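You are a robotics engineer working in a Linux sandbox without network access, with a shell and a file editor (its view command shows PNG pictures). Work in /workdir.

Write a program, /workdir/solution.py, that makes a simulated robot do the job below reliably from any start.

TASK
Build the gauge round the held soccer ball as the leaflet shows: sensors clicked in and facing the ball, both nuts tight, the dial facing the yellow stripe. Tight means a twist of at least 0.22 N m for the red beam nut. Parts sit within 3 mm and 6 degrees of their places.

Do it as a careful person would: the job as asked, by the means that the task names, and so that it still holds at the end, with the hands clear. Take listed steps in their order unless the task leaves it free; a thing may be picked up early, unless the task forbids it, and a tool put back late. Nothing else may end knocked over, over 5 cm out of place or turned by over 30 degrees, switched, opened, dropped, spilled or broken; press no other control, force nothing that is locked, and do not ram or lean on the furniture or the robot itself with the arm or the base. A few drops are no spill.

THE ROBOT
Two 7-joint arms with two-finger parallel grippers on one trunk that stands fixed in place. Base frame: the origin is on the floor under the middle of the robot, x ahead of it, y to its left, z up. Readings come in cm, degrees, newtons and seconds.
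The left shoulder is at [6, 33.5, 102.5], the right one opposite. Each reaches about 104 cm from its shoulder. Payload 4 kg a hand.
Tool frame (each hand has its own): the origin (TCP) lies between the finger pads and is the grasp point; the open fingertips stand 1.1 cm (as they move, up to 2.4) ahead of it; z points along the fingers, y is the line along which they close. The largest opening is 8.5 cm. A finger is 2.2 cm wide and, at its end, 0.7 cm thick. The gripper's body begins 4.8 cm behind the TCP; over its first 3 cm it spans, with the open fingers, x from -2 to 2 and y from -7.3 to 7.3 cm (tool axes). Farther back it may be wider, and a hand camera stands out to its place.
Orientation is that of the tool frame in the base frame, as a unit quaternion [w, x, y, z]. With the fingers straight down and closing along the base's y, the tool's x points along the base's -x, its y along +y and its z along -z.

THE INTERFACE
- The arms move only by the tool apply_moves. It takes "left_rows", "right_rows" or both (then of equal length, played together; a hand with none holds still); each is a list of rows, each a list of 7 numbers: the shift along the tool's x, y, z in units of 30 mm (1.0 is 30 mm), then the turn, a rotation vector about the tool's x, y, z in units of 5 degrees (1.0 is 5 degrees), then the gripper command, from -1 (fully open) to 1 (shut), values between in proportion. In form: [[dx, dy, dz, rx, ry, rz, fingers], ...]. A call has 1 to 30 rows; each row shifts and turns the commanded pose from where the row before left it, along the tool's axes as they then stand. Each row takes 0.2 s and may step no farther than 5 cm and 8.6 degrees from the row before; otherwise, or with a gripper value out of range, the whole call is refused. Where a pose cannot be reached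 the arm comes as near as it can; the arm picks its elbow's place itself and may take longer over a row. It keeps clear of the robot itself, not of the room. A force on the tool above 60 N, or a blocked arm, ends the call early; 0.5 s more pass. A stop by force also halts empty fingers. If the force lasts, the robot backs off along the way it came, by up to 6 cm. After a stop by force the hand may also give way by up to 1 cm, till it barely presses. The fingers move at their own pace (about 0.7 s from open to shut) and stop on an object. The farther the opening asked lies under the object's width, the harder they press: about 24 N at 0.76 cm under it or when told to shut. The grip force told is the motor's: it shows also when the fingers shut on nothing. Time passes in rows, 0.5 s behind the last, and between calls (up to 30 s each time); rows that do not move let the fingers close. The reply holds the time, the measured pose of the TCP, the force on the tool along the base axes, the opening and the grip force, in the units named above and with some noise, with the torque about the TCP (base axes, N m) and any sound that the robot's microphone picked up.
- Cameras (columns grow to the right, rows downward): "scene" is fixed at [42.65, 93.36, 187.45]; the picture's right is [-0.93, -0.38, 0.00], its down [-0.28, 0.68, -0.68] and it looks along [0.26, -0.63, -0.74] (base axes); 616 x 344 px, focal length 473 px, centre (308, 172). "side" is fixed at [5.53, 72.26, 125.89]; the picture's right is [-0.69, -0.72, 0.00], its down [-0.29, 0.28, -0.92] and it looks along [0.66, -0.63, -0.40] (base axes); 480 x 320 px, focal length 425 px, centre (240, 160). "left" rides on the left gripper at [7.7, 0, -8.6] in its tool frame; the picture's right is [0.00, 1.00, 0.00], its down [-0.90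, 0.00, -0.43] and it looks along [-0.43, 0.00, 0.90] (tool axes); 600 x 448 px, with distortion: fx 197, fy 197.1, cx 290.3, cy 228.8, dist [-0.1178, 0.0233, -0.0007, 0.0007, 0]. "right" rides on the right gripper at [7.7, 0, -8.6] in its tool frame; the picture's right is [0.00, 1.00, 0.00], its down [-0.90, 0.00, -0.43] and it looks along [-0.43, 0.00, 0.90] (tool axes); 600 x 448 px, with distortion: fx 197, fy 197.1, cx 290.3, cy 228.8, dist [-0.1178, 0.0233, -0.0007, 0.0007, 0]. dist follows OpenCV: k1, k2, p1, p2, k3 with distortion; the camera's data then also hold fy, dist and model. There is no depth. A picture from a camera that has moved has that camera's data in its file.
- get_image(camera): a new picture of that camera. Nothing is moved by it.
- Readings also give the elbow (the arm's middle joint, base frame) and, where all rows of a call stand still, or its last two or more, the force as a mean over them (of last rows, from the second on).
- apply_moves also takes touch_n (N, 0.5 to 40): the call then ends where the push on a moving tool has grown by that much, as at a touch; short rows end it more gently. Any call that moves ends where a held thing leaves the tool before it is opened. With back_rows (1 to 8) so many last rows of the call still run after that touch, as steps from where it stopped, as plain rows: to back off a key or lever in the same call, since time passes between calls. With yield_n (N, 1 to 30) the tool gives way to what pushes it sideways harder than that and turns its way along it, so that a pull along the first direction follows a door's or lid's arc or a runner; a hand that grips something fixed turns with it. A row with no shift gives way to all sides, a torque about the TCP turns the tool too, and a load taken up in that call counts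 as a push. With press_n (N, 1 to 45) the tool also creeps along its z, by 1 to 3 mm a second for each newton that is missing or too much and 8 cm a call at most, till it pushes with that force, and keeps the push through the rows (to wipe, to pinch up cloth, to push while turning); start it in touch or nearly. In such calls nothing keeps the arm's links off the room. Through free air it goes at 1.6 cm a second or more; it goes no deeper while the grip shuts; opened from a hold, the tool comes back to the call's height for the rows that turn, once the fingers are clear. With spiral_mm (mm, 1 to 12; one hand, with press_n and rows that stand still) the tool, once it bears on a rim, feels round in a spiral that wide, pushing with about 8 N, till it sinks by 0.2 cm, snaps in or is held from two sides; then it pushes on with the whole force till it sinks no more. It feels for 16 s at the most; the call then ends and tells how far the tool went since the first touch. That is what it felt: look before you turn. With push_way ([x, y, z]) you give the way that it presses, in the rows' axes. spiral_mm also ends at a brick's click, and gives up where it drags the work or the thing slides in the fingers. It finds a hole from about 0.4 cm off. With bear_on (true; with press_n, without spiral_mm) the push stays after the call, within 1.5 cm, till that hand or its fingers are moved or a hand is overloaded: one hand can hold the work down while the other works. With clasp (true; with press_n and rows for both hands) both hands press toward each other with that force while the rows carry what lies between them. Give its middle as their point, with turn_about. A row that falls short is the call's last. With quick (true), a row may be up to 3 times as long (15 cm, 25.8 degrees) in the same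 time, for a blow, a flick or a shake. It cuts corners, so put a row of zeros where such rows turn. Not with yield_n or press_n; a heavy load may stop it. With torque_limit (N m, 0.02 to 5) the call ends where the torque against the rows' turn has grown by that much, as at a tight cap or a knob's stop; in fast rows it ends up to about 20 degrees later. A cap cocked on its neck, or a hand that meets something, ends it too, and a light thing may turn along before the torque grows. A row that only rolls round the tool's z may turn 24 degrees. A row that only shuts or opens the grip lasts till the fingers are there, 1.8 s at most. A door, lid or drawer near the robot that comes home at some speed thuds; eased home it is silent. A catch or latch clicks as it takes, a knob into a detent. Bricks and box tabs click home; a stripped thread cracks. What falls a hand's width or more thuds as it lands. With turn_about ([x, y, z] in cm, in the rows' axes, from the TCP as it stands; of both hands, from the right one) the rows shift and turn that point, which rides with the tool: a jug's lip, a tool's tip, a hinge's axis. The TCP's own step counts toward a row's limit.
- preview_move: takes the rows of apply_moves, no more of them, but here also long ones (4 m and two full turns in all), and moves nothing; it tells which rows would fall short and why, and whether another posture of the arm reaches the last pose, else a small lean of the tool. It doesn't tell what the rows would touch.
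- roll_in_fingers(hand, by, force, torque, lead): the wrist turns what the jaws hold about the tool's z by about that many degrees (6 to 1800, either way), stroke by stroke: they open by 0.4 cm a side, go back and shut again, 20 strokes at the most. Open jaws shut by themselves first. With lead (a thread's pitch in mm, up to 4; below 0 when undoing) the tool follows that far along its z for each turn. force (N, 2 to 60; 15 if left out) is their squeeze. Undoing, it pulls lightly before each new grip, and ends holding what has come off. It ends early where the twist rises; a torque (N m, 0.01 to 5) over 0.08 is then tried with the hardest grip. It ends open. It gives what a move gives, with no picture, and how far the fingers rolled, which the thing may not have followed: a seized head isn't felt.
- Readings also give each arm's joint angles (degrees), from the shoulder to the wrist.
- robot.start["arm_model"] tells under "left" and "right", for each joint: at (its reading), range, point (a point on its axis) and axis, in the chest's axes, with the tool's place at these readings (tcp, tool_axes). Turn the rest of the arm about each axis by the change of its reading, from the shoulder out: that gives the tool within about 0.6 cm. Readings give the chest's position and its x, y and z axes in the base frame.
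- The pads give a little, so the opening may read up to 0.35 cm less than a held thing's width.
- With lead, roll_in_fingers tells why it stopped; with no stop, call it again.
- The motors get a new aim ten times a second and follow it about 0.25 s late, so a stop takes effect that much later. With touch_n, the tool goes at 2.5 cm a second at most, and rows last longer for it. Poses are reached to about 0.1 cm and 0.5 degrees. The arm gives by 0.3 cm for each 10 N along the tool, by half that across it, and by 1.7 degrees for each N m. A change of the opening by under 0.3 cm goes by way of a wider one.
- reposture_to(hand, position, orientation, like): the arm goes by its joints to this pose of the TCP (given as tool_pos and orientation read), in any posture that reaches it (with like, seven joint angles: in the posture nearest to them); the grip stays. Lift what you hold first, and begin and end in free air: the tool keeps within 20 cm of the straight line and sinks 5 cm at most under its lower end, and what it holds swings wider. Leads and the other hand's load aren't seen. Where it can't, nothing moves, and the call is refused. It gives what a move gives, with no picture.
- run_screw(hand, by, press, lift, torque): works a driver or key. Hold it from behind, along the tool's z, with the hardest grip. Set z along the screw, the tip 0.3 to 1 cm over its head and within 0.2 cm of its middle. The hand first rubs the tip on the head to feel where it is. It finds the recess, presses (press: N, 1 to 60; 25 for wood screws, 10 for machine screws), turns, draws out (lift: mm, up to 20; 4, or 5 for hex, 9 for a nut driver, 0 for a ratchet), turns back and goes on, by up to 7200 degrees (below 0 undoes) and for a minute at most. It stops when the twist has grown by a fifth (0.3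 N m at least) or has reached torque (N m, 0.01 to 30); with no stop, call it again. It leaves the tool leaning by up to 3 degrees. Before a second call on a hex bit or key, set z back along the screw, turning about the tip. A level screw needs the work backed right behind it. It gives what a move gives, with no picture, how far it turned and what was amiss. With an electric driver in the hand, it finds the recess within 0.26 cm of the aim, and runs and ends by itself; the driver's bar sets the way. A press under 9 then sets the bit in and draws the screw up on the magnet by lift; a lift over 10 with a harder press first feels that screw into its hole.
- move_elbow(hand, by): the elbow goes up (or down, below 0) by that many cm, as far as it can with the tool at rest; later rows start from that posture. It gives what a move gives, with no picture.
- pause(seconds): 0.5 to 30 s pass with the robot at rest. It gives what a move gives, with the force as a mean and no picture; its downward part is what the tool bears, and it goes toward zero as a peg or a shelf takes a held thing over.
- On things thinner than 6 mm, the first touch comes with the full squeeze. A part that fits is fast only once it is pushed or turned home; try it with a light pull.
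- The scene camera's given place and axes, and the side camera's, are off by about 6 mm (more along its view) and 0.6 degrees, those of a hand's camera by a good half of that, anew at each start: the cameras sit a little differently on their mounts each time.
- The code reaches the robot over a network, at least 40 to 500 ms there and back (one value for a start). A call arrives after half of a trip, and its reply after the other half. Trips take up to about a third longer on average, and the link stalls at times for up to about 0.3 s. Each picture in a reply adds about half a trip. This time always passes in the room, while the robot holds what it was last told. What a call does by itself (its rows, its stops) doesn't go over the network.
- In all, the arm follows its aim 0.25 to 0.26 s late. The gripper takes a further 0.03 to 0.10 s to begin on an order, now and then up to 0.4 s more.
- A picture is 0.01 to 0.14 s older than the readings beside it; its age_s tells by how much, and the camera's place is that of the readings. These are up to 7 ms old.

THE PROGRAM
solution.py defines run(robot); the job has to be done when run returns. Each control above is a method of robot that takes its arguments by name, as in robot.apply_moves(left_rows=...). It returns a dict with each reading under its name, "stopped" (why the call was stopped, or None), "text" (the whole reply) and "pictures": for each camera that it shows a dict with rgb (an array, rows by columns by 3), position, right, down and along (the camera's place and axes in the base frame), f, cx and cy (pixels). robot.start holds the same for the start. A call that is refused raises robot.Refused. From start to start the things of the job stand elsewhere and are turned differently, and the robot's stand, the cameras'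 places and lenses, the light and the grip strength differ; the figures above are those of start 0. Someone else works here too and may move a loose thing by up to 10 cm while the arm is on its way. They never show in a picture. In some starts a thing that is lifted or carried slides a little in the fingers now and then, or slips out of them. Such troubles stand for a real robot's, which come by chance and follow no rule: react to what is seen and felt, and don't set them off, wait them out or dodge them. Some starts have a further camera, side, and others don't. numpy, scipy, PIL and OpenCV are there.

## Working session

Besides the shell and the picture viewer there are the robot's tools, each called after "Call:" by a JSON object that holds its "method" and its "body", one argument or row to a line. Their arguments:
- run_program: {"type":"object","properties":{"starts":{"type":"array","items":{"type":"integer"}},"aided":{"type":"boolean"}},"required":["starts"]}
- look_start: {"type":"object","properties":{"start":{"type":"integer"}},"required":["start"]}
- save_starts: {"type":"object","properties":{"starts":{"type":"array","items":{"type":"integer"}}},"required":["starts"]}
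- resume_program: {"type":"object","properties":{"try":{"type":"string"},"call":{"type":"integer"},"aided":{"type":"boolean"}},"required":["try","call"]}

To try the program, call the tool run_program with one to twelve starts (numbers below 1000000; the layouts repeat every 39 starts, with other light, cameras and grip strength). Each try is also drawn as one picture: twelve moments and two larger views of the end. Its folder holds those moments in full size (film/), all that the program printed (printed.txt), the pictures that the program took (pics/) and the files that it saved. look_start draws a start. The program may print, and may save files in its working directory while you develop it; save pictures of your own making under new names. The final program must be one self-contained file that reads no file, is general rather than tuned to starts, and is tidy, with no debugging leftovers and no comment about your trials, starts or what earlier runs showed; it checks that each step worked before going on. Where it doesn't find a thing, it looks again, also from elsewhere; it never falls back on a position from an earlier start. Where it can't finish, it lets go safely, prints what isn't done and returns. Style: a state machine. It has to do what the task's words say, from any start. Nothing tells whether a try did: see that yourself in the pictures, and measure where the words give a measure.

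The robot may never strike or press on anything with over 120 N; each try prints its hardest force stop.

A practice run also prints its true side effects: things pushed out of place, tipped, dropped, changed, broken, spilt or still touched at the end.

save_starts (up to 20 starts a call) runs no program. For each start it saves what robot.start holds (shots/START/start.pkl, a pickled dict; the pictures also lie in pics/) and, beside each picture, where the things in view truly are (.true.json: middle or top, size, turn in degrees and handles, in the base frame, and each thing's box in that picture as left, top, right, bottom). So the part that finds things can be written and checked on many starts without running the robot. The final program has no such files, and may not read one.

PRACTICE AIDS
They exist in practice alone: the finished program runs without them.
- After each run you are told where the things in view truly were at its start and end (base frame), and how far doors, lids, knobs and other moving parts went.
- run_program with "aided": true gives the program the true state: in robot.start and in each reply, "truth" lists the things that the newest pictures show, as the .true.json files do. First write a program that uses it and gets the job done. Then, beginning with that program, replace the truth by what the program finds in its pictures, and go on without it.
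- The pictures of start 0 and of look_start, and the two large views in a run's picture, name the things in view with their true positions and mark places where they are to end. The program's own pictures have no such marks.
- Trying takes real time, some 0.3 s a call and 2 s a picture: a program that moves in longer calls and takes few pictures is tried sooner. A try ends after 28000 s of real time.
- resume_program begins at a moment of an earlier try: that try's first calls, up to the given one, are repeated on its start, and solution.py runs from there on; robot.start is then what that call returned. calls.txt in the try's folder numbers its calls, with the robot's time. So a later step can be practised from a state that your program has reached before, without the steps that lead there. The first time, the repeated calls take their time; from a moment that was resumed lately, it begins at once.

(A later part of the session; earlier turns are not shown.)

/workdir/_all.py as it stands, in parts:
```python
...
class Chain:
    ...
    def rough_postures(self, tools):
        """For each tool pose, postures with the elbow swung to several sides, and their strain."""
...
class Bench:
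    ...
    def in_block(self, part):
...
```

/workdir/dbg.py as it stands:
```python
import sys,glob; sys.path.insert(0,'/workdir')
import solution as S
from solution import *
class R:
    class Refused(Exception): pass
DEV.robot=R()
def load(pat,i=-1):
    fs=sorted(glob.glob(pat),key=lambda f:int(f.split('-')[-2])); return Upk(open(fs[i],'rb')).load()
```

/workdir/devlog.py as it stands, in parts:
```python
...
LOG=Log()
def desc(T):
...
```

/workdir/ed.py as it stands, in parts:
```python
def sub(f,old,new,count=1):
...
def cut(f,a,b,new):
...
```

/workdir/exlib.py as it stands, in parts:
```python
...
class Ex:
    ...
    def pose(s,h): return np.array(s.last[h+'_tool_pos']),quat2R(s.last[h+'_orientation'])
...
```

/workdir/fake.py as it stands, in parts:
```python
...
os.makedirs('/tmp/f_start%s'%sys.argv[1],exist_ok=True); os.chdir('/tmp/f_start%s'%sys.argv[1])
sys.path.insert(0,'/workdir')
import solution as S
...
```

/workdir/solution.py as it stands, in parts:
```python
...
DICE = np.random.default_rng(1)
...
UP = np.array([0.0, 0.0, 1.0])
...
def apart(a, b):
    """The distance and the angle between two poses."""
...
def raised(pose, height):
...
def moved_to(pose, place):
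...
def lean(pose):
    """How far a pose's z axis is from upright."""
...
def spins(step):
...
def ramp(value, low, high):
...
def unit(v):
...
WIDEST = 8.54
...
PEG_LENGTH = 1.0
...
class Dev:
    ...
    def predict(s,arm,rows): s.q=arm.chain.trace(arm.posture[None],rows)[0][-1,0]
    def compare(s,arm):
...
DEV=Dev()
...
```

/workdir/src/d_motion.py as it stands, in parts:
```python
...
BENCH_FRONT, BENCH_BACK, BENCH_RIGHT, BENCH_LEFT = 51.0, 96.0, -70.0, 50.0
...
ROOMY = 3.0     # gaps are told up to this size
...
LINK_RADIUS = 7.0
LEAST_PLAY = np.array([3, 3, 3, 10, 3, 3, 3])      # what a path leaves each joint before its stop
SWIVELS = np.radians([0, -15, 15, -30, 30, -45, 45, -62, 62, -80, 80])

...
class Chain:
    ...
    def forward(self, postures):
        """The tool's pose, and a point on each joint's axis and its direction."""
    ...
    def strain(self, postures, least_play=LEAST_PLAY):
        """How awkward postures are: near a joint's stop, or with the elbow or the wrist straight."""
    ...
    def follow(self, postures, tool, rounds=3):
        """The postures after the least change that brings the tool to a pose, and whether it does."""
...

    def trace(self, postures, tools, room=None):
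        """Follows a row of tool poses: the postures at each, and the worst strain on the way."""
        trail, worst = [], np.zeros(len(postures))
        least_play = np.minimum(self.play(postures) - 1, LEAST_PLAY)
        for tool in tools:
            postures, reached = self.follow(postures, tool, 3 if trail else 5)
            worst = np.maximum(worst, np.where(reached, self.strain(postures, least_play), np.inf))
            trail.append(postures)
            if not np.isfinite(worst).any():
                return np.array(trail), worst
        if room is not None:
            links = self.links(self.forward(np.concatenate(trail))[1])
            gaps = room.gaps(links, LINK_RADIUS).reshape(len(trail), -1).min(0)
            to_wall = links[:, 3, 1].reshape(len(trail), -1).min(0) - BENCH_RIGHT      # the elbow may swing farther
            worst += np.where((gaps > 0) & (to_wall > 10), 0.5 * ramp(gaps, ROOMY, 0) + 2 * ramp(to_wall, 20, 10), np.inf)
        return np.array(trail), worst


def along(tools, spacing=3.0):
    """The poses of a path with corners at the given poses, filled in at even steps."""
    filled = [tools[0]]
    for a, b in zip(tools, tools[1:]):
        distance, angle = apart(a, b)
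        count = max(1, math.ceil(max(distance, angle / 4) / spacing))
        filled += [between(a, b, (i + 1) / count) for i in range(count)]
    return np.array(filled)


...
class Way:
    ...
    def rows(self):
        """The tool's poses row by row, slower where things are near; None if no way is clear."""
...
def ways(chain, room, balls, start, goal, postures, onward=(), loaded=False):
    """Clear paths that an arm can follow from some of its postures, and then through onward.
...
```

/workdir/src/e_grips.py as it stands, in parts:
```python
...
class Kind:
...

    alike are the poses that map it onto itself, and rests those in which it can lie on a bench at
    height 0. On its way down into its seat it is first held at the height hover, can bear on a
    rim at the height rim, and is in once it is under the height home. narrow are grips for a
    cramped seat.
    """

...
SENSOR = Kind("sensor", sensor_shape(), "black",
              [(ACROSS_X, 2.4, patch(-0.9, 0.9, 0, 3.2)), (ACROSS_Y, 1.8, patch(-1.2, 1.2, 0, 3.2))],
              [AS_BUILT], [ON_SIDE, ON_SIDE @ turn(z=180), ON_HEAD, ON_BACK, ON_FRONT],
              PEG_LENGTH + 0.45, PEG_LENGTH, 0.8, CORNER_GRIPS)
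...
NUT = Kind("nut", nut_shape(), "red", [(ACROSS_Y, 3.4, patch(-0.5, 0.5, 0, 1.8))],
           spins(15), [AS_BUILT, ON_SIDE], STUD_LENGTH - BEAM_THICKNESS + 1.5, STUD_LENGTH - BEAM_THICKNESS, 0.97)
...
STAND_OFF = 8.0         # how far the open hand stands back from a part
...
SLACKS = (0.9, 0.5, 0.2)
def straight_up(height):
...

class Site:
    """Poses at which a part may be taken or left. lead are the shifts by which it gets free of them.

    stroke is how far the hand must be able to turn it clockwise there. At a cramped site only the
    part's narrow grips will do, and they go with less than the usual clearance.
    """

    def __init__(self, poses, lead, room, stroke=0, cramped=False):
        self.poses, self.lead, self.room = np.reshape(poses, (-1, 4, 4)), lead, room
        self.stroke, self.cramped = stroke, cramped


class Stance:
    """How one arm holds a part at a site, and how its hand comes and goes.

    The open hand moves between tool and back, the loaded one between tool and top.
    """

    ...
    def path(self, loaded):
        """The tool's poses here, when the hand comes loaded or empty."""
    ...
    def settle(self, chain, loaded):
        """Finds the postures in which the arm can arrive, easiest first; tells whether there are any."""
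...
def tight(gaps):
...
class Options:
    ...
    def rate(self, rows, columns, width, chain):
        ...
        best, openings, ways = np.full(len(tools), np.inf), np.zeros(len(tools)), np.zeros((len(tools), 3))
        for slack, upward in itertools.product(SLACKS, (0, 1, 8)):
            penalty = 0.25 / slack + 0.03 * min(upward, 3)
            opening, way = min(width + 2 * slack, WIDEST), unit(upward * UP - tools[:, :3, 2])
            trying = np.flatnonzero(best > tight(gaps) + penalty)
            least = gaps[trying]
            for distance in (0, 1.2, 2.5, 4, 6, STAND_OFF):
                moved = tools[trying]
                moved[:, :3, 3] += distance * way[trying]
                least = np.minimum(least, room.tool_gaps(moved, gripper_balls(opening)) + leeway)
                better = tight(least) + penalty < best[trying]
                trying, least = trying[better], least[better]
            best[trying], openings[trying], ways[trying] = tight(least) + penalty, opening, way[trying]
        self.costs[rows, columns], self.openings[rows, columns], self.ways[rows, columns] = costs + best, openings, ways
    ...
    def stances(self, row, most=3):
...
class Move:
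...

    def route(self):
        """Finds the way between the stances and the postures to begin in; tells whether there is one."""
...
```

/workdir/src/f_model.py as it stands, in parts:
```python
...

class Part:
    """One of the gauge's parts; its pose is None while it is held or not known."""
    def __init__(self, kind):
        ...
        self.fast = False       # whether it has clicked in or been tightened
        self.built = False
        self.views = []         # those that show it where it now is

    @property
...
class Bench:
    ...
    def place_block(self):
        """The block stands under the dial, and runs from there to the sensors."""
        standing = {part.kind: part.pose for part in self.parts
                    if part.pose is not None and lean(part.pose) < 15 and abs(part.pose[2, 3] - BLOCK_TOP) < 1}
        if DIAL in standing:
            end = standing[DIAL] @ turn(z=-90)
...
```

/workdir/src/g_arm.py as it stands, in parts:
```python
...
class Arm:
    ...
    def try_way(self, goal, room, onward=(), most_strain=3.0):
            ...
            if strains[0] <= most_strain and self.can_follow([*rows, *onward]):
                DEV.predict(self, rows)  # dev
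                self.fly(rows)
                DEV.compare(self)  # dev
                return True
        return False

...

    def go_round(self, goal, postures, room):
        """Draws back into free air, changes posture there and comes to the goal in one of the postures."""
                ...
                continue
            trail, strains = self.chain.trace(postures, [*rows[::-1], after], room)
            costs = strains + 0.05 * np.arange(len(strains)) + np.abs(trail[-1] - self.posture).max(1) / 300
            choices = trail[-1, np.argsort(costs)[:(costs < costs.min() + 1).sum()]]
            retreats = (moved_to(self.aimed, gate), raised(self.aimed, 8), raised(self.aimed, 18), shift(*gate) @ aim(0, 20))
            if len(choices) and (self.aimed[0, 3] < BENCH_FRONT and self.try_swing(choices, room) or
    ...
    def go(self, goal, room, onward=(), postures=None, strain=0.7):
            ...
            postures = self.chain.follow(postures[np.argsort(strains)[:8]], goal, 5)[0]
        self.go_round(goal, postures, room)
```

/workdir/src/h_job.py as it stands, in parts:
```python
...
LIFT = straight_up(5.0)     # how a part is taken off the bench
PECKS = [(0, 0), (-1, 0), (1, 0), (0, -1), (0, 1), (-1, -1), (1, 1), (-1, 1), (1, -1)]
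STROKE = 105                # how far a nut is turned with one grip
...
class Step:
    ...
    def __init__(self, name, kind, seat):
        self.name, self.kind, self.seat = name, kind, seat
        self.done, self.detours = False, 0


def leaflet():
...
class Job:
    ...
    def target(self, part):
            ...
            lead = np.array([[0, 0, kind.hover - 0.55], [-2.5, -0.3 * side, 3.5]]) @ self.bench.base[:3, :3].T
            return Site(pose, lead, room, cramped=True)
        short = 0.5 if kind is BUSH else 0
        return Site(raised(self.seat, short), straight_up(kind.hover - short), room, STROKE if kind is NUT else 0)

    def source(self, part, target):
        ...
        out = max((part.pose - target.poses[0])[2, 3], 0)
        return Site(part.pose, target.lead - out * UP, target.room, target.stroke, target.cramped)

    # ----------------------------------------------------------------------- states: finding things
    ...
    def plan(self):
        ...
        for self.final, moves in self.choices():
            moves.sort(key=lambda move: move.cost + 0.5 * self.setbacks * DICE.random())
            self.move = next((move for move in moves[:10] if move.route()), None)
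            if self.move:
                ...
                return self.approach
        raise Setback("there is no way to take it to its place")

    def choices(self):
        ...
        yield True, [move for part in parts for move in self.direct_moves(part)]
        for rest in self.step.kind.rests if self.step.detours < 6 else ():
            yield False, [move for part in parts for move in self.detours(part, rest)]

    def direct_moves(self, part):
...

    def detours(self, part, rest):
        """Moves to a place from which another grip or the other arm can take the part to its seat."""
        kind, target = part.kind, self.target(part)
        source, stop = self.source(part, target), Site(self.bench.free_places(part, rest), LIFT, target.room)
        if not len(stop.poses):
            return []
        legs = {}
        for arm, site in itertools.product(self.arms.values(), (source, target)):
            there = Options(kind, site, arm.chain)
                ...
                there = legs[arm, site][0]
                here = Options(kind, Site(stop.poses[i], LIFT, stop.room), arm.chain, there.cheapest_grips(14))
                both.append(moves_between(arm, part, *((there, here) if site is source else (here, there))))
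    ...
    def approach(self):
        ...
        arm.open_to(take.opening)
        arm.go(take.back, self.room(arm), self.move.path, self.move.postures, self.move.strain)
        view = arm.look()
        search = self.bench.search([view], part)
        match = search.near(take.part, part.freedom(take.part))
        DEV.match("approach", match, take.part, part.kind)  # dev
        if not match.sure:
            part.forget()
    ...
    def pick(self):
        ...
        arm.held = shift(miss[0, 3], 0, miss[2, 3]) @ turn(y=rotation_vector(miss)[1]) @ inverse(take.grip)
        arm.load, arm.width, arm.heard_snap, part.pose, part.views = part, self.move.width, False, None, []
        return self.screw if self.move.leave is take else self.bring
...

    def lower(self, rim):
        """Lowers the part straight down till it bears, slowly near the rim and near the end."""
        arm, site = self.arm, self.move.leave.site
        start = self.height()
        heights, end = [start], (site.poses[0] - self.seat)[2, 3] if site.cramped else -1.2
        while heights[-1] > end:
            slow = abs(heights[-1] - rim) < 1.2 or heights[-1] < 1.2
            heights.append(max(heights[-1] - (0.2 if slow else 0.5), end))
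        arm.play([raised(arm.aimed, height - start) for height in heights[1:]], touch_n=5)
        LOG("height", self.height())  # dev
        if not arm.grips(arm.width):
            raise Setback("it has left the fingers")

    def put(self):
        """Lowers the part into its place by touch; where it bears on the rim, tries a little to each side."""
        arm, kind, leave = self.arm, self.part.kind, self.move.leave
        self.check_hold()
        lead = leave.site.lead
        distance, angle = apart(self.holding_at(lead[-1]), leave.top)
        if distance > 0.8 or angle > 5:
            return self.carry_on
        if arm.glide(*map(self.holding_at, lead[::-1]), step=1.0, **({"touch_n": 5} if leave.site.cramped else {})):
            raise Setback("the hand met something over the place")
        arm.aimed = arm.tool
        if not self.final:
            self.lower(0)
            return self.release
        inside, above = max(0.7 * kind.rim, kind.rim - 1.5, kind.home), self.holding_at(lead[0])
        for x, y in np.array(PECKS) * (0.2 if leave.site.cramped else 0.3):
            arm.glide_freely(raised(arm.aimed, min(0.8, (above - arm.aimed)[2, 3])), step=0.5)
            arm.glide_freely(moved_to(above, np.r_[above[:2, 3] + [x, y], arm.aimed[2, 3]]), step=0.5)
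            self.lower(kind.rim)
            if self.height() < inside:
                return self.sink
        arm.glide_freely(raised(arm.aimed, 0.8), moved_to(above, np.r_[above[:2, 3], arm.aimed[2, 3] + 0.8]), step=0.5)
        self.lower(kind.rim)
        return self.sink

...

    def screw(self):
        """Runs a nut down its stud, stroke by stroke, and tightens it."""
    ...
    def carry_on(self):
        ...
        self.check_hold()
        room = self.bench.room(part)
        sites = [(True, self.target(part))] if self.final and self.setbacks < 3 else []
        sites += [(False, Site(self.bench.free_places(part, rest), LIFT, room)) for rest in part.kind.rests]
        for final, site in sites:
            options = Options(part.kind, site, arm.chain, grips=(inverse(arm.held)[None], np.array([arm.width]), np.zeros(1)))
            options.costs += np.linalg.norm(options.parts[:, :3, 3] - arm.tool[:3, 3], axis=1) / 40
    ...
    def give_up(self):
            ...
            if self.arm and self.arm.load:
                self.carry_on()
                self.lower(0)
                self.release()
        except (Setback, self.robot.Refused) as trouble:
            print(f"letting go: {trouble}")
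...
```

View /workdir/start0/pics/000_scene.png

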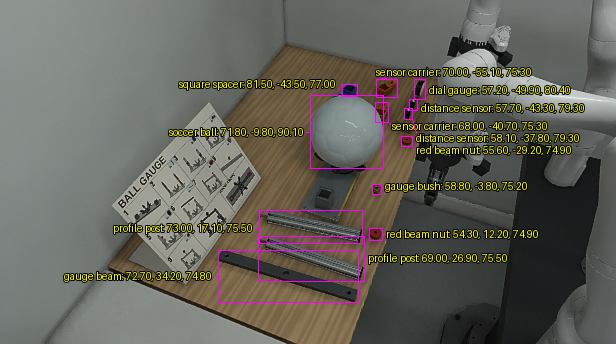

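```bash
cd /workdir && cat > x1.py <<'E'
from dbg import *
import time
job=load('/tmp/f_start0/st_141-*plan.pkl',0)
arm=job.arms['right']; c=arm.chain
for part in job.loose_parts():
    site=job.target(part)
    t=Options(part.kind,site,arm.chain)
    s=Options(part.kind,job.source(part,site),arm.chain)
    for row in range(8,16):
        for st,ld in [(x,False) for x in s.stances(row)]+[(x,True) for x in t.stances(row)]:
            ok=st.settle(c,ld); path=st.path(ld)
            P,S_=c.rough_postures(path[:1]); P=P[0]; S_=S_[0]
            print(row,desc(st.tool),desc(st.back)[:22],ok,ok and st.strain, np.isfinite(S_).sum(), '' if ok else P[S_.argmin()].round())
E
export OPENBLAS_NUM_THREADS=1; python3 x1.py
```

```text
8 p[ 70.2 -23.2  93.4] yaw4 pitch40 camup p[ 65.1 -23.6  99.5] y True 0.0 22 
9 p[ 70.2 -23.2  93.4] yaw4 pitch40 camdown p[ 65.1 -23.6  99.5] y True 0.0 22 
10 p[ 70.2 -23.2  93.4] yaw5 pitch35 camup p[ 65.6 -23.6  99.9] y True 0.01998477493450555 22 
11 p[ 70.2 -23.2  93.4] yaw5 pitch35 camdown p[ 65.6 -23.6  99.9] y True 0.019926000144487248 22 
12 p[ 59.8 -37.9  82.2] yaw176 pitch30 camup p[ 63.8 -38.2  89.1] y False False 0 [  -5.   80.    0.    0.    1.  130. -179.]
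12 p[ 70.1 -23.2  93.4] yaw5 pitch30 camup p[ 66.1 -23.6 100.3] y True 0.0 21 
13 p[ 59.8 -37.9  82.2] yaw176 pitch30 camdown p[ 63.8 -38.2  89.1] y False False 0 [ -5.  80.   0.   0.   1. 130.   1.]
13 p[ 70.1 -23.2  93.4] yaw5 pitch30 camdown p[ 66.1 -23.6 100.3] y True 0.0 21 
14 p[ 59.9 -37.9  82.2] yaw176 pitch25 camup p[ 63.2 -38.2  89.5] y False False 0 [  -5.   69.   -0.   22.    0.  114. -179.]
14 p[ 70.1 -23.2  93.4] yaw6 pitch25 camup p[ 66.7 -23.6 100.6] y True 0.0 20 
15 p[ 59.9 -37.9  82.2] yaw176 pitch25 camdown p[ 63.2 -38.2  89.5] y False False 0 [ -5.  69.  -0.  22.   0. 114.   1.]
15 p[ 70.1 -23.2  93.4] yaw6 pitch25 camdown p[ 66.7 -23.6 100.6] y True 0.039129797157822166 20 
8 p[ 70.2 -23.2  93.4] yaw4 pitch40 camup p[ 65.1 -23.6  99.5] y True 0.0 22 
9 p[ 70.2 -23.2  93.4] yaw4 pitch40 camdown p[ 65.1 -23.6  99.5] y True 0.0 22 
10 p[ 70.2 -23.2  93.4] yaw5 pitch35 camup p[ 65.6 -23.6  99.9] y True 0.01998477493450555 22 
11 p[ 70.2 -23.2  93.4] yaw5 pitch35 camdown p[ 65.6 -23.6  99.9] y True 0.019926000144487248 22 
12 p[ 59.4 -43.4  82.2] yaw176 pitch30 camup p[ 63.4 -43.7  89.1] y False False 0 [  -9.   80.   -0.    0.    3.  130. -173.]
12 p[ 70.1 -23.2  93.4] yaw5 pitch30 camup p[ 66.1 -23.6 100.3] y True 0.0 21 
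13 p[ 59.4 -43.4  82.2] yaw176 pitch30 camdown p[ 63.4 -43.7  89.1] y False False 0 [ -9.  80.  -0.   0.   3. 130.   7.]
13 p[ 70.1 -23.2  93.4] yaw5 pitch30 camdown p[ 66.1 -23.6 100.3] y True 0.0 21 
14 p[ 59.5 -43.4  82.2] yaw176 pitch25 camup p[ 62.8 -43.7  89.5] y False False 0 [  -9.   70.   -0.   19.    3.  116. -174.]
14 p[ 70.1 -23.2  93.4] yaw6 pitch25 camup p[ 66.7 -23.6 100.6] y True 0.0 20 
15 p[ 59.5 -43.4  82.2] yaw176 pitch25 camdown p[ 62.8 -43.7  89.5] y False False 0 [ -9.  70.  -0.  19.   3. 116.   6.]
15 p[ 70.1 -23.2  93.4] yaw6 pitch25 camdown p[ 66.7 -23.6 100.6] y True 0.039129797157822166 20 
```

```bash
cd /workdir && cat > e1.py <<'E'
from ed import *
cut('src/d_motion.py','    def trace(self','def along(','''    def trace(self, postures, tools, room=None):
        """Follows a row of tool poses: the postures at each, and the worst strain on the way.

        Where a slightly swung elbow would lead to quite another posture, that one counts as well.
        """
        count, postures = len(postures), np.concatenate([postures, postures + WOBBLE, postures - WOBBLE])
        trail, worst = [], np.zeros(len(postures))
        least_play = np.tile(np.minimum(self.play(postures[:count]) - 1, LEAST_PLAY), (3, 1))
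        for tool in tools:
            postures, reached = self.follow(postures, tool, 3 if trail else 5)
            strains = np.where(reached, self.strain(postures, least_play), np.inf)
            astray = np.abs(postures - np.tile(postures[:count], (3, 1))).max(1) > 45
            astray[:count] = True
            worst[astray] = np.maximum(worst, strains)[astray]
            trail.append(postures[:count])
            if not np.isfinite(worst[:count]).any():
                return np.array(trail), worst[:count]
        worst = worst.reshape(3, -1).max(0)
        if room is not None:
            links = self.links(self.forward(np.concatenate(trail))[1])
            gaps = room.gaps(links, LINK_RADIUS).reshape(len(trail), -1).min(0)
            to_wall = links[:, 3, 1].reshape(len(trail), -1).min(0) - BENCH_RIGHT      # the elbow may swing farther
            worst += np.where((gaps > 0) & (to_wall > 10), 0.5 * ramp(gaps, ROOMY, 0) + 2 * ramp(to_wall, 20, 10), np.inf)
        return np.array(trail), worst


''')
sub('src/d_motion.py','SWIVELS = ','WOBBLE = np.array([-6, 0, 9, 0, 0, 0, 0])\nSWIVELS = ')
sub('src/e_grips.py','''        for slack, upward in itertools.product(SLACKS, (0, 1, 8)):
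            penalty = 0.25 / slack + 0.03 * min(upward, 3)
            opening, way = min(width + 2 * slack, WIDEST), unit(upward * UP - tools[:, :3, 2])
            trying = np.flatnonzero(best > tight(gaps) + penalty)
            least = gaps[trying]
''','''        for slack, upward in itertools.product(SLACKS, (0, 1, 8)):
            opening, way = min(width + 2 * slack, WIDEST), unit(upward * UP - tools[:, :3, 2])
            reach = np.linalg.norm(tools[:, :3, 3] - chain.hand * tools[:, :3, 2] + STAND_OFF * way - chain.shoulder, axis=1)
            penalty = 0.25 / slack + 0.03 * min(upward, 3) + ramp(reach - chain.upper - chain.fore, -5, 0)
            trying = np.flatnonzero(best > tight(gaps) + penalty)
            least = gaps[trying]
''')
sub('src/e_grips.py','better = tight(least) + penalty < best[trying]','better = tight(least) + penalty[trying] < best[trying]')
sub('src/e_grips.py','best[trying], openings[trying], ways[trying] = tight(least) + penalty, opening, way[trying]','best[trying], openings[trying], ways[trying] = tight(least) + penalty[trying], opening, way[trying]')
cut('src/e_grips.py','class Site:','class Stance','''class Site:
    """Poses at which a part may be taken or left. lead are the shifts by which it gets free of them.

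    On its way down the part can bear on a rim at the height rim, and is in once it is under the
    height home. stroke is how far the hand must be able to turn it clockwise there. At a cramped
    site only the part's narrow grips will do, and they go with less than the usual clearance.
    """

    def __init__(self, poses, lead, room, rim=0.0, home=0.35, stroke=0, cramped=False):
        self.poses, self.lead, self.room = np.reshape(poses, (-1, 4, 4)), lead, room
        self.rim, self.home, self.stroke, self.cramped = rim, home, stroke, cramped

    def but(self, **changes):
        return Site(**{**vars(self), **changes})


''')
sub('src/e_grips.py','''    height 0. On its way down into its seat it is first held at the height hover, can bear on a
    rim at the height rim, and is in once it is under the height home. narrow are grips for a
    cramped seat.''','''    height 0. Over its seat it is first held at the height hover; rim and home are those of the
    seat's Site, and narrow are grips for a cramped seat.''')
J='src/h_job.py'
sub(J,"return Site(pose, lead, room, cramped=True)","return Site(pose, lead, room, kind.rim, kind.home, cramped=True)")
sub(J,"        return Site(raised(self.seat, short), straight_up(kind.hover - short), room, STROKE if kind is NUT else 0)",
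"        return Site(raised(self.seat, short), straight_up(kind.hover - short), room, kind.rim, kind.home, STROKE * (kind is NUT))")
sub(J,"        return Site(part.pose, target.lead - out * UP, target.room, target.stroke, target.cramped)\n","""        return target.but(poses=part.pose, lead=target.lead - out * UP)

    def stops(self, part):
        \"\"\"Sites at which a part can be set down: a sensor's own hole in the block, and the bench.\"\"\"
        room, hole = self.bench.room(part), part.pose if part.pose is not None and in_block(part.pose) else part.hole
        if part.kind is SENSOR and hole is not None:
            yield Site(hole @ spins(180), np.array([[0, 0, SENSOR.hover], [0, 0, 5]]), room, PEG_LENGTH)
        for rest in part.kind.rests:
            poses = self.bench.free_places(part, rest)
            if len(poses):
                yield Site(poses, LIFT, room)
""")
sub(J,"""        for rest in self.step.kind.rests if self.step.detours < 6 else ():
            yield False, [move for part in parts for move in self.detours(part, rest)]
""","""        for stops in zip(*map(self.stops, parts)) if self.step.detours < 6 else ():
            yield False, [move for part, stop in zip(parts, stops) for move in self.detours(part, stop)]
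""")
sub(J,"def detours(self, part, rest):","def detours(self, part, stop):")
sub(J,"""        source, stop = self.source(part, target), Site(self.bench.free_places(part, rest), LIFT, target.room)
        if not len(stop.poses):
            return []
        legs = {}
""","""        source, legs = self.source(part, target), {}
""")
sub(J,"Site(stop.poses[i], LIFT, stop.room)","stop.but(poses=stop.poses[i])")
sub(J,"""        room = self.bench.room(part)
        sites = [(True, self.target(part))] if self.final and self.setbacks < 3 else []
        sites += [(False, Site(self.bench.free_places(part, rest), LIFT, room)) for rest in part.kind.rests]
        for final, site in sites:
""","""        seats = [(True, self.target(part))] if self.final and self.setbacks < 3 else []
        for final, site in seats + [(False, stop) for stop in self.stops(part) if self.setbacks < 4 or not stop.rim]:
""")
sub(J,'''    def lower(self, rim):
        """Lowers the part straight down till it bears, slowly near the rim and near the end."""''','''    def lower(self):
        """Lowers the part straight down till it bears, slowly near the rim and near the end."""''')
sub(J,"abs(heights[-1] - rim) < 1.2","abs(heights[-1] - site.rim) < 1.2")
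cut(J,"        arm, kind, leave = self.arm, self.part.kind, self.move.leave\n        self.check_hold()","    def screw(","""        arm, site = self.arm, self.move.leave.site
        self.check_hold()
        distance, angle = apart(self.holding_at(site.lead[-1]), self.move.leave.top)
        if distance > 0.8 or angle > 5:
            return self.carry_on
        if arm.glide(*map(self.holding_at, site.lead[::-1]), step=1.0, **({"touch_n": 5} if site.cramped else {})):
            raise Setback("the hand met something over the place")
        arm.aimed = arm.tool
        if not site.rim:
            self.lower()
            return self.release
        inside, above = max(0.7 * site.rim, site.rim - 1.5, site.home), self.holding_at(site.lead[0])
        for x, y in np.array(PECKS) * (0.2 if self.part.kind is SENSOR else 0.3):
            arm.glide_freely(raised(arm.aimed, min(0.8, (above - arm.aimed)[2, 3])), step=0.5)
            arm.glide_freely(moved_to(above, np.r_[above[:2, 3] + [x, y], arm.aimed[2, 3]]), step=0.5)
            self.lower()
            if self.height() < inside:
                break
        return self.sink

    def sink(self):
        \"\"\"Takes the part the rest of the way home; where it sticks, feels round for the way on.\"\"\"
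        arm, kind, spirals = self.arm, self.part.kind, 0
        while self.height() > self.move.leave.site.home:
            before = self.height()
            self.lower()
            if self.height() > before - 0.15:
                if spirals == 2:
                    raise Setback("it does not go into its place")
                spirals += 1
                arm.play([arm.aimed] * 3, spiral_mm=5, **arm.pressing(6 if kind is SENSOR else 12))
                LOG("height", self.height())  # dev
        return self.screw if kind is NUT else self.release

""")
sub(J,"(-1, 1), (1, -1)]","(-1, 1), (1, -1), (0, 0)]")
sub(J,"""                self.carry_on()
                self.lower(0)
                self.release()
""","""                self.carry_on()
                self.put()
                self.release()
""")
sub(J,"        arm.load, arm.width, arm.heard_snap, part.pose","        if in_block(part.pose):\n            part.hole = part.pose\n        arm.load, arm.width, arm.heard_snap, part.pose")
M='src/f_model.py'
sub(M,"class Part:",'''def in_block(pose):
    return lean(pose) < 15 and abs(pose[2, 3] - BLOCK_TOP) < 1


class Part:''')
sub(M,"        self.built = False\n","        self.built = False\n        self.hole = None        # where it stood in the block\n")
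sub(M,"""        standing = {part.kind: part.pose for part in self.parts
                    if part.pose is not None and lean(part.pose) < 15 and abs(part.pose[2, 3] - BLOCK_TOP) < 1}
""","""        standing = {part.kind: part.pose for part in self.parts if part.pose is not None and in_block(part.pose)}
""")
# shun and check
sub(J,"            moves.sort(key=lambda move: move.cost + 0.5 * self.setbacks * DICE.random())\n","""            moves = [move for move in moves if not any(move.resembles(other) for other in self.step.shunned)]
            moves.sort(key=lambda move: move.cost + 0.5 * self.setbacks * DICE.random())
""")
sub(J,"""        raise Setback("there is no way to take it to its place")""","""        self.step.shunned.clear()
        raise Setback("there is no way to take it to its place")""")
sub(J,"        self.done, self.detours = False, 0\n","        self.done, self.detours = False, 0\n        self.shunned = []       # moves that the arm could not begin\n")
sub(J,"        arm.go(take.back, self.room(arm), self.move.path, self.move.postures, self.move.strain)\n","""        try:
            arm.go(take.back, self.room(arm), self.move.path, self.move.postures, self.move.strain)
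        except NoWay:
            self.step.shunned.append(self.move)
            raise
""")
sub('src/e_grips.py','''    def route(self):''','''    def resembles(self, other):
        distance, angle = apart(self.take.tool, other.take.tool)
        return self.arm is other.arm and distance < 1 and angle < 8

    def route(self):''')
G='src/g_arm.py'
sub(G,"def go_round(self, goal, postures, room):","def go_round(self, goal, postures, room, onward):")
sub(G,"""            trail, strains = self.chain.trace(postures, [*rows[::-1], after], room)
            costs = strains + 0.05 * np.arange(len(strains)) + np.abs(trail[-1] - self.posture).max(1) / 300
            choices = trail[-1, np.argsort(costs)[:(costs < costs.min() + 1).sum()]]
""","""            trail, strains = self.chain.trace(postures, [*rows[::-1], after])
            if not np.isfinite(strains).any():
                continue
            strains = self.chain.trace(trail[-1], [after, *rows, *onward], room)[1]
            costs = strains + 0.05 * np.arange(len(strains)) + np.abs(trail[-1] - self.posture).max(1) / 300
            choices = trail[-1, np.argsort(costs)[:(costs < costs.min() + 1).sum()]]
""")
sub(G,"""                DEV.predict(self, rows)  # dev
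                self.fly([after, *rows])
                DEV.compare(self)  # dev
                return
""","""                if self.can_follow([after, *rows, *onward]):
                    DEV.predict(self, rows)  # dev
                    self.fly([after, *rows])
                    DEV.compare(self)  # dev
                    return
""")
sub(G,"self.go_round(goal, postures, room)","self.go_round(goal, postures, room, onward)")
E
PYTHONPATH=. python3 e1.py; python3 build.py dev; export OPENBLAS_NUM_THREADS=1; cat > fk.sh <<'E'
# fk.sh starts...
export OPENBLAS_NUM_THREADS=1
cp /workdir/solution.py /tmp/fsol/solution.py 2>/dev/null || (mkdir -p /tmp/fsol; cp /workdir/solution.py /tmp/fsol/)
printf '%s\n' "$@" | xargs -P ${P:-2} -I{} sh -c 'timeout 1500 python3 /workdir/fake.py {} > /tmp/fsol/out{}.txt 2>&1'
E
sed -i "s#sys.path.insert(0,'/workdir')#sys.path.insert(0,'/tmp/fsol')#" fake.py; sh fk.sh 0 7;  for s in 0 7; do grep -E "^plan|SETB|SHORT|robot time|Trace|Error|posture off" /tmp/f_start$s/log.txt | cut -c1-200; tail -5 /tmp/fsol/out$s.txt; done
```

```text
plan True 0 left 4.43 0.14 p[69.7 16.6 76.9] yaw-19 pitch0 camup 4.80 -> p[ 70.4 -27.3  87.2] yaw-0 pitch90 camup 4.80
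plan True 0 left 3.64 0.32 p[65.7 26.8 76.9] yaw-26 pitch0 camup 4.80 -> p[70.4  7.7 87.2] yaw0 pitch90 camup 4.80
plan True 0 right 3.33 0.29 p[ 80.9 -43.4  79.2] yaw-10 pitch60 camup 5.00 -> p[ 71.2 -27.3  85.4] yaw-0 pitch60 camup 5.80
plan True 0 right 5.55 0.10 p[ 82.  -38.7  80.3] yaw61 pitch50 camup 5.80 -> p[69.8  7.7 86.5] yaw-0 pitch50 camup 5.80
plan False 0 right 9.11 0.00 p[ 67.9 -38.9  77.4] yaw-87 pitch0 camdown 6.20 -> p[56.6  2.  77.4] yaw0 pitch0 camdown 6.20
plan True 0 right 6.00 1.48 p[56.2  2.  76.5] yaw0 pitch60 camup 6.20 -> p[ 71.8 -27.7  88.7] yaw90 pitch60 camup 6.20
plan False 0 right 7.42 0.00 p[ 70.8 -53.5  77.4] yaw-115 pitch0 camdown 6.20 -> p[ 56.6 -19.   77.4] yaw0 pitch0 camdown 6.20
plan True 0 left 3.94 0.30 p[ 55.9 -19.   76.8] yaw0 pitch60 camup 6.20 -> p[71.8  8.3 89. ] yaw-90 pitch60 camup 6.20
plan True 0 right 6.69 0.27 p[ 59.9 -37.9  82.2] yaw176 pitch25 camup 4.20 -> p[ 70.1 -23.2  93.4] yaw6 pitch25 camup 2.80
plan True 0 right 6.23 0.06 p[ 56.  -43.2  82.2] yaw-4 pitch30 camup 4.20 -> p[70.1  3.6 93.4] yaw-5 pitch30 camup 2.80
plan True 0 left 6.42 0.46 p[71.6 34.1 76.6] yaw4 pitch55 camup 4.80 -> p[ 71.8  -8.7 105.6] yaw-90 pitch55 camup 4.80
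plan True 0 right 6.11 0.00 p[ 55.7 -29.6  77.2] yaw105 pitch30 camup 5.20 -> p[ 71.6 -27.6 107.8] yaw60 pitch30 camup 5.20
plan True 0 left 6.63 0.04 p[53.7 12.  76.9] yaw17 pitch40 camup 5.20 -> p[ 71.3   7.4 107.5] yaw30 pitch40 camup 5.20
plan True 0 left 5.28 0.00 p[58.6 -2.5 77.3] yaw-82 pitch60 camup 4.40 -> p[ 71.5  -8.5 107. ] yaw-75 pitch60 camup 4.40
plan True 0 right 3.92 0.02 p[ 56.7 -49.9  83.4] yaw-4 pitch30 camup 7.40 -> p[ 71.3  -9.8 110.8] yaw0 pitch30 camup 7.40
robot time 621.39 cpu 180.40
The gauge is built.
plan True 0 left 4.85 0.52 p[74.9 16.2 77.2] yaw-8 pitch10 camup 4.80 -> p[ 70.1 -27.3  88.9] yaw-0 pitch100 camup 4.80
plan True 0 left 3.52 0.29 p[76.  25.6 77.2] yaw-2 pitch10 camup 4.80 -> p[70.1  7.7 88.9] yaw-0 pitch100 camup 4.80
plan True 0 right 4.18 0.14 p[ 79.6 -47.5  80.3] yaw30 pitch50 camup 5.80 -> p[ 69.8 -27.3  86.5] yaw-0 pitch50 camup 5.80
plan True 0 right 4.52 0.49 p[ 77.9 -38.2  79.2] yaw64 pitch60 camup 5.80 -> p[71.2  7.7 85.4] yaw-0 pitch60 camup 5.80
plan False 0 right 7.86 0.00 p[ 66.5 -52.5  77.2] yaw-92 pitch20 camup 6.20 -> p[ 56.4 -18.1  77.2] yaw-30 pitch20 camup 6.20
plan True 0 right 4.81 1.30 p[ 56.4 -18.1  76.7] yaw-30 pitch70 camup 6.20 -> p[ 71.8 -27.7  88.9] yaw90 pitch70 camup 6.20
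SETBACK the right arm finds no way to its next place
plan True 0 right 5.03 0.84 p[ 56.3 -18.   77. ] yaw-30 pitch80 camup 6.20 -> p[ 71.8 -27.8  89.2] yaw90 pitch80 camup 6.20
plan False 0 right 6.24 0.20 p[ 66.7 -36.6  77.2] yaw70 pitch20 camup 6.20 -> p[62.  16.9 77.2] yaw90 pitch20 camup 6.20
plan True 0 left 2.71 0.01 p[62.  18.1 76.8] yaw-90 pitch60 camup 6.20 -> p[71.8  8.3 89. ] yaw-90 pitch60 camup 6.20
plan True 0 right 6.67 0.26 p[ 59.5 -40.   82.2] yaw178 pitch25 camup 4.20 -> p[ 70.1 -23.2  93.4] yaw6 pitch25 camup 2.80
plan True 0 right 6.22 0.06 p[ 55.7 -45.3  82.2] yaw-2 pitch30 camup 4.20 -> p[70.1  3.6 93.4] yaw-5 pitch30 camup 2.80
plan True 0 left 6.41 0.40 p[76.3 36.5 76.6] yaw-4 pitch55 camup 4.80 -> p[ 71.8  -8.7 105.6] yaw-90 pitch55 camup 4.80
plan True 0 right 5.92 0.00 p[ 58.2 -30.9  77.2] yaw76 pitch30 camup 5.20 -> p[ 71.6 -27.6 107.8] yaw60 pitch30 camup 5.20
plan True 0 left 6.97 0.19 p[55.6 12.7 76.9] yaw-56 pitch40 camup 5.20 -> p[ 71.3   7.4 107.5] yaw30 pitch40 camup 5.20
plan True 0 right 5.28 0.00 p[57.9 -1.8 77.3] yaw-28 pitch60 camup 4.40 -> p[ 70.7  -9.2 107. ] yaw-30 pitch60 camup 4.40
plan True 0 right 3.97 0.00 p[ 56.7 -52.   83.4] yaw-2 pitch30 camup 7.40 -> p[ 71.3  -9.8 110.8] yaw0 pitch30 camup 7.40
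robot time 636.09 cpu 185.38
right carrier: the right arm finds no way to its next place
The gauge is built.
```

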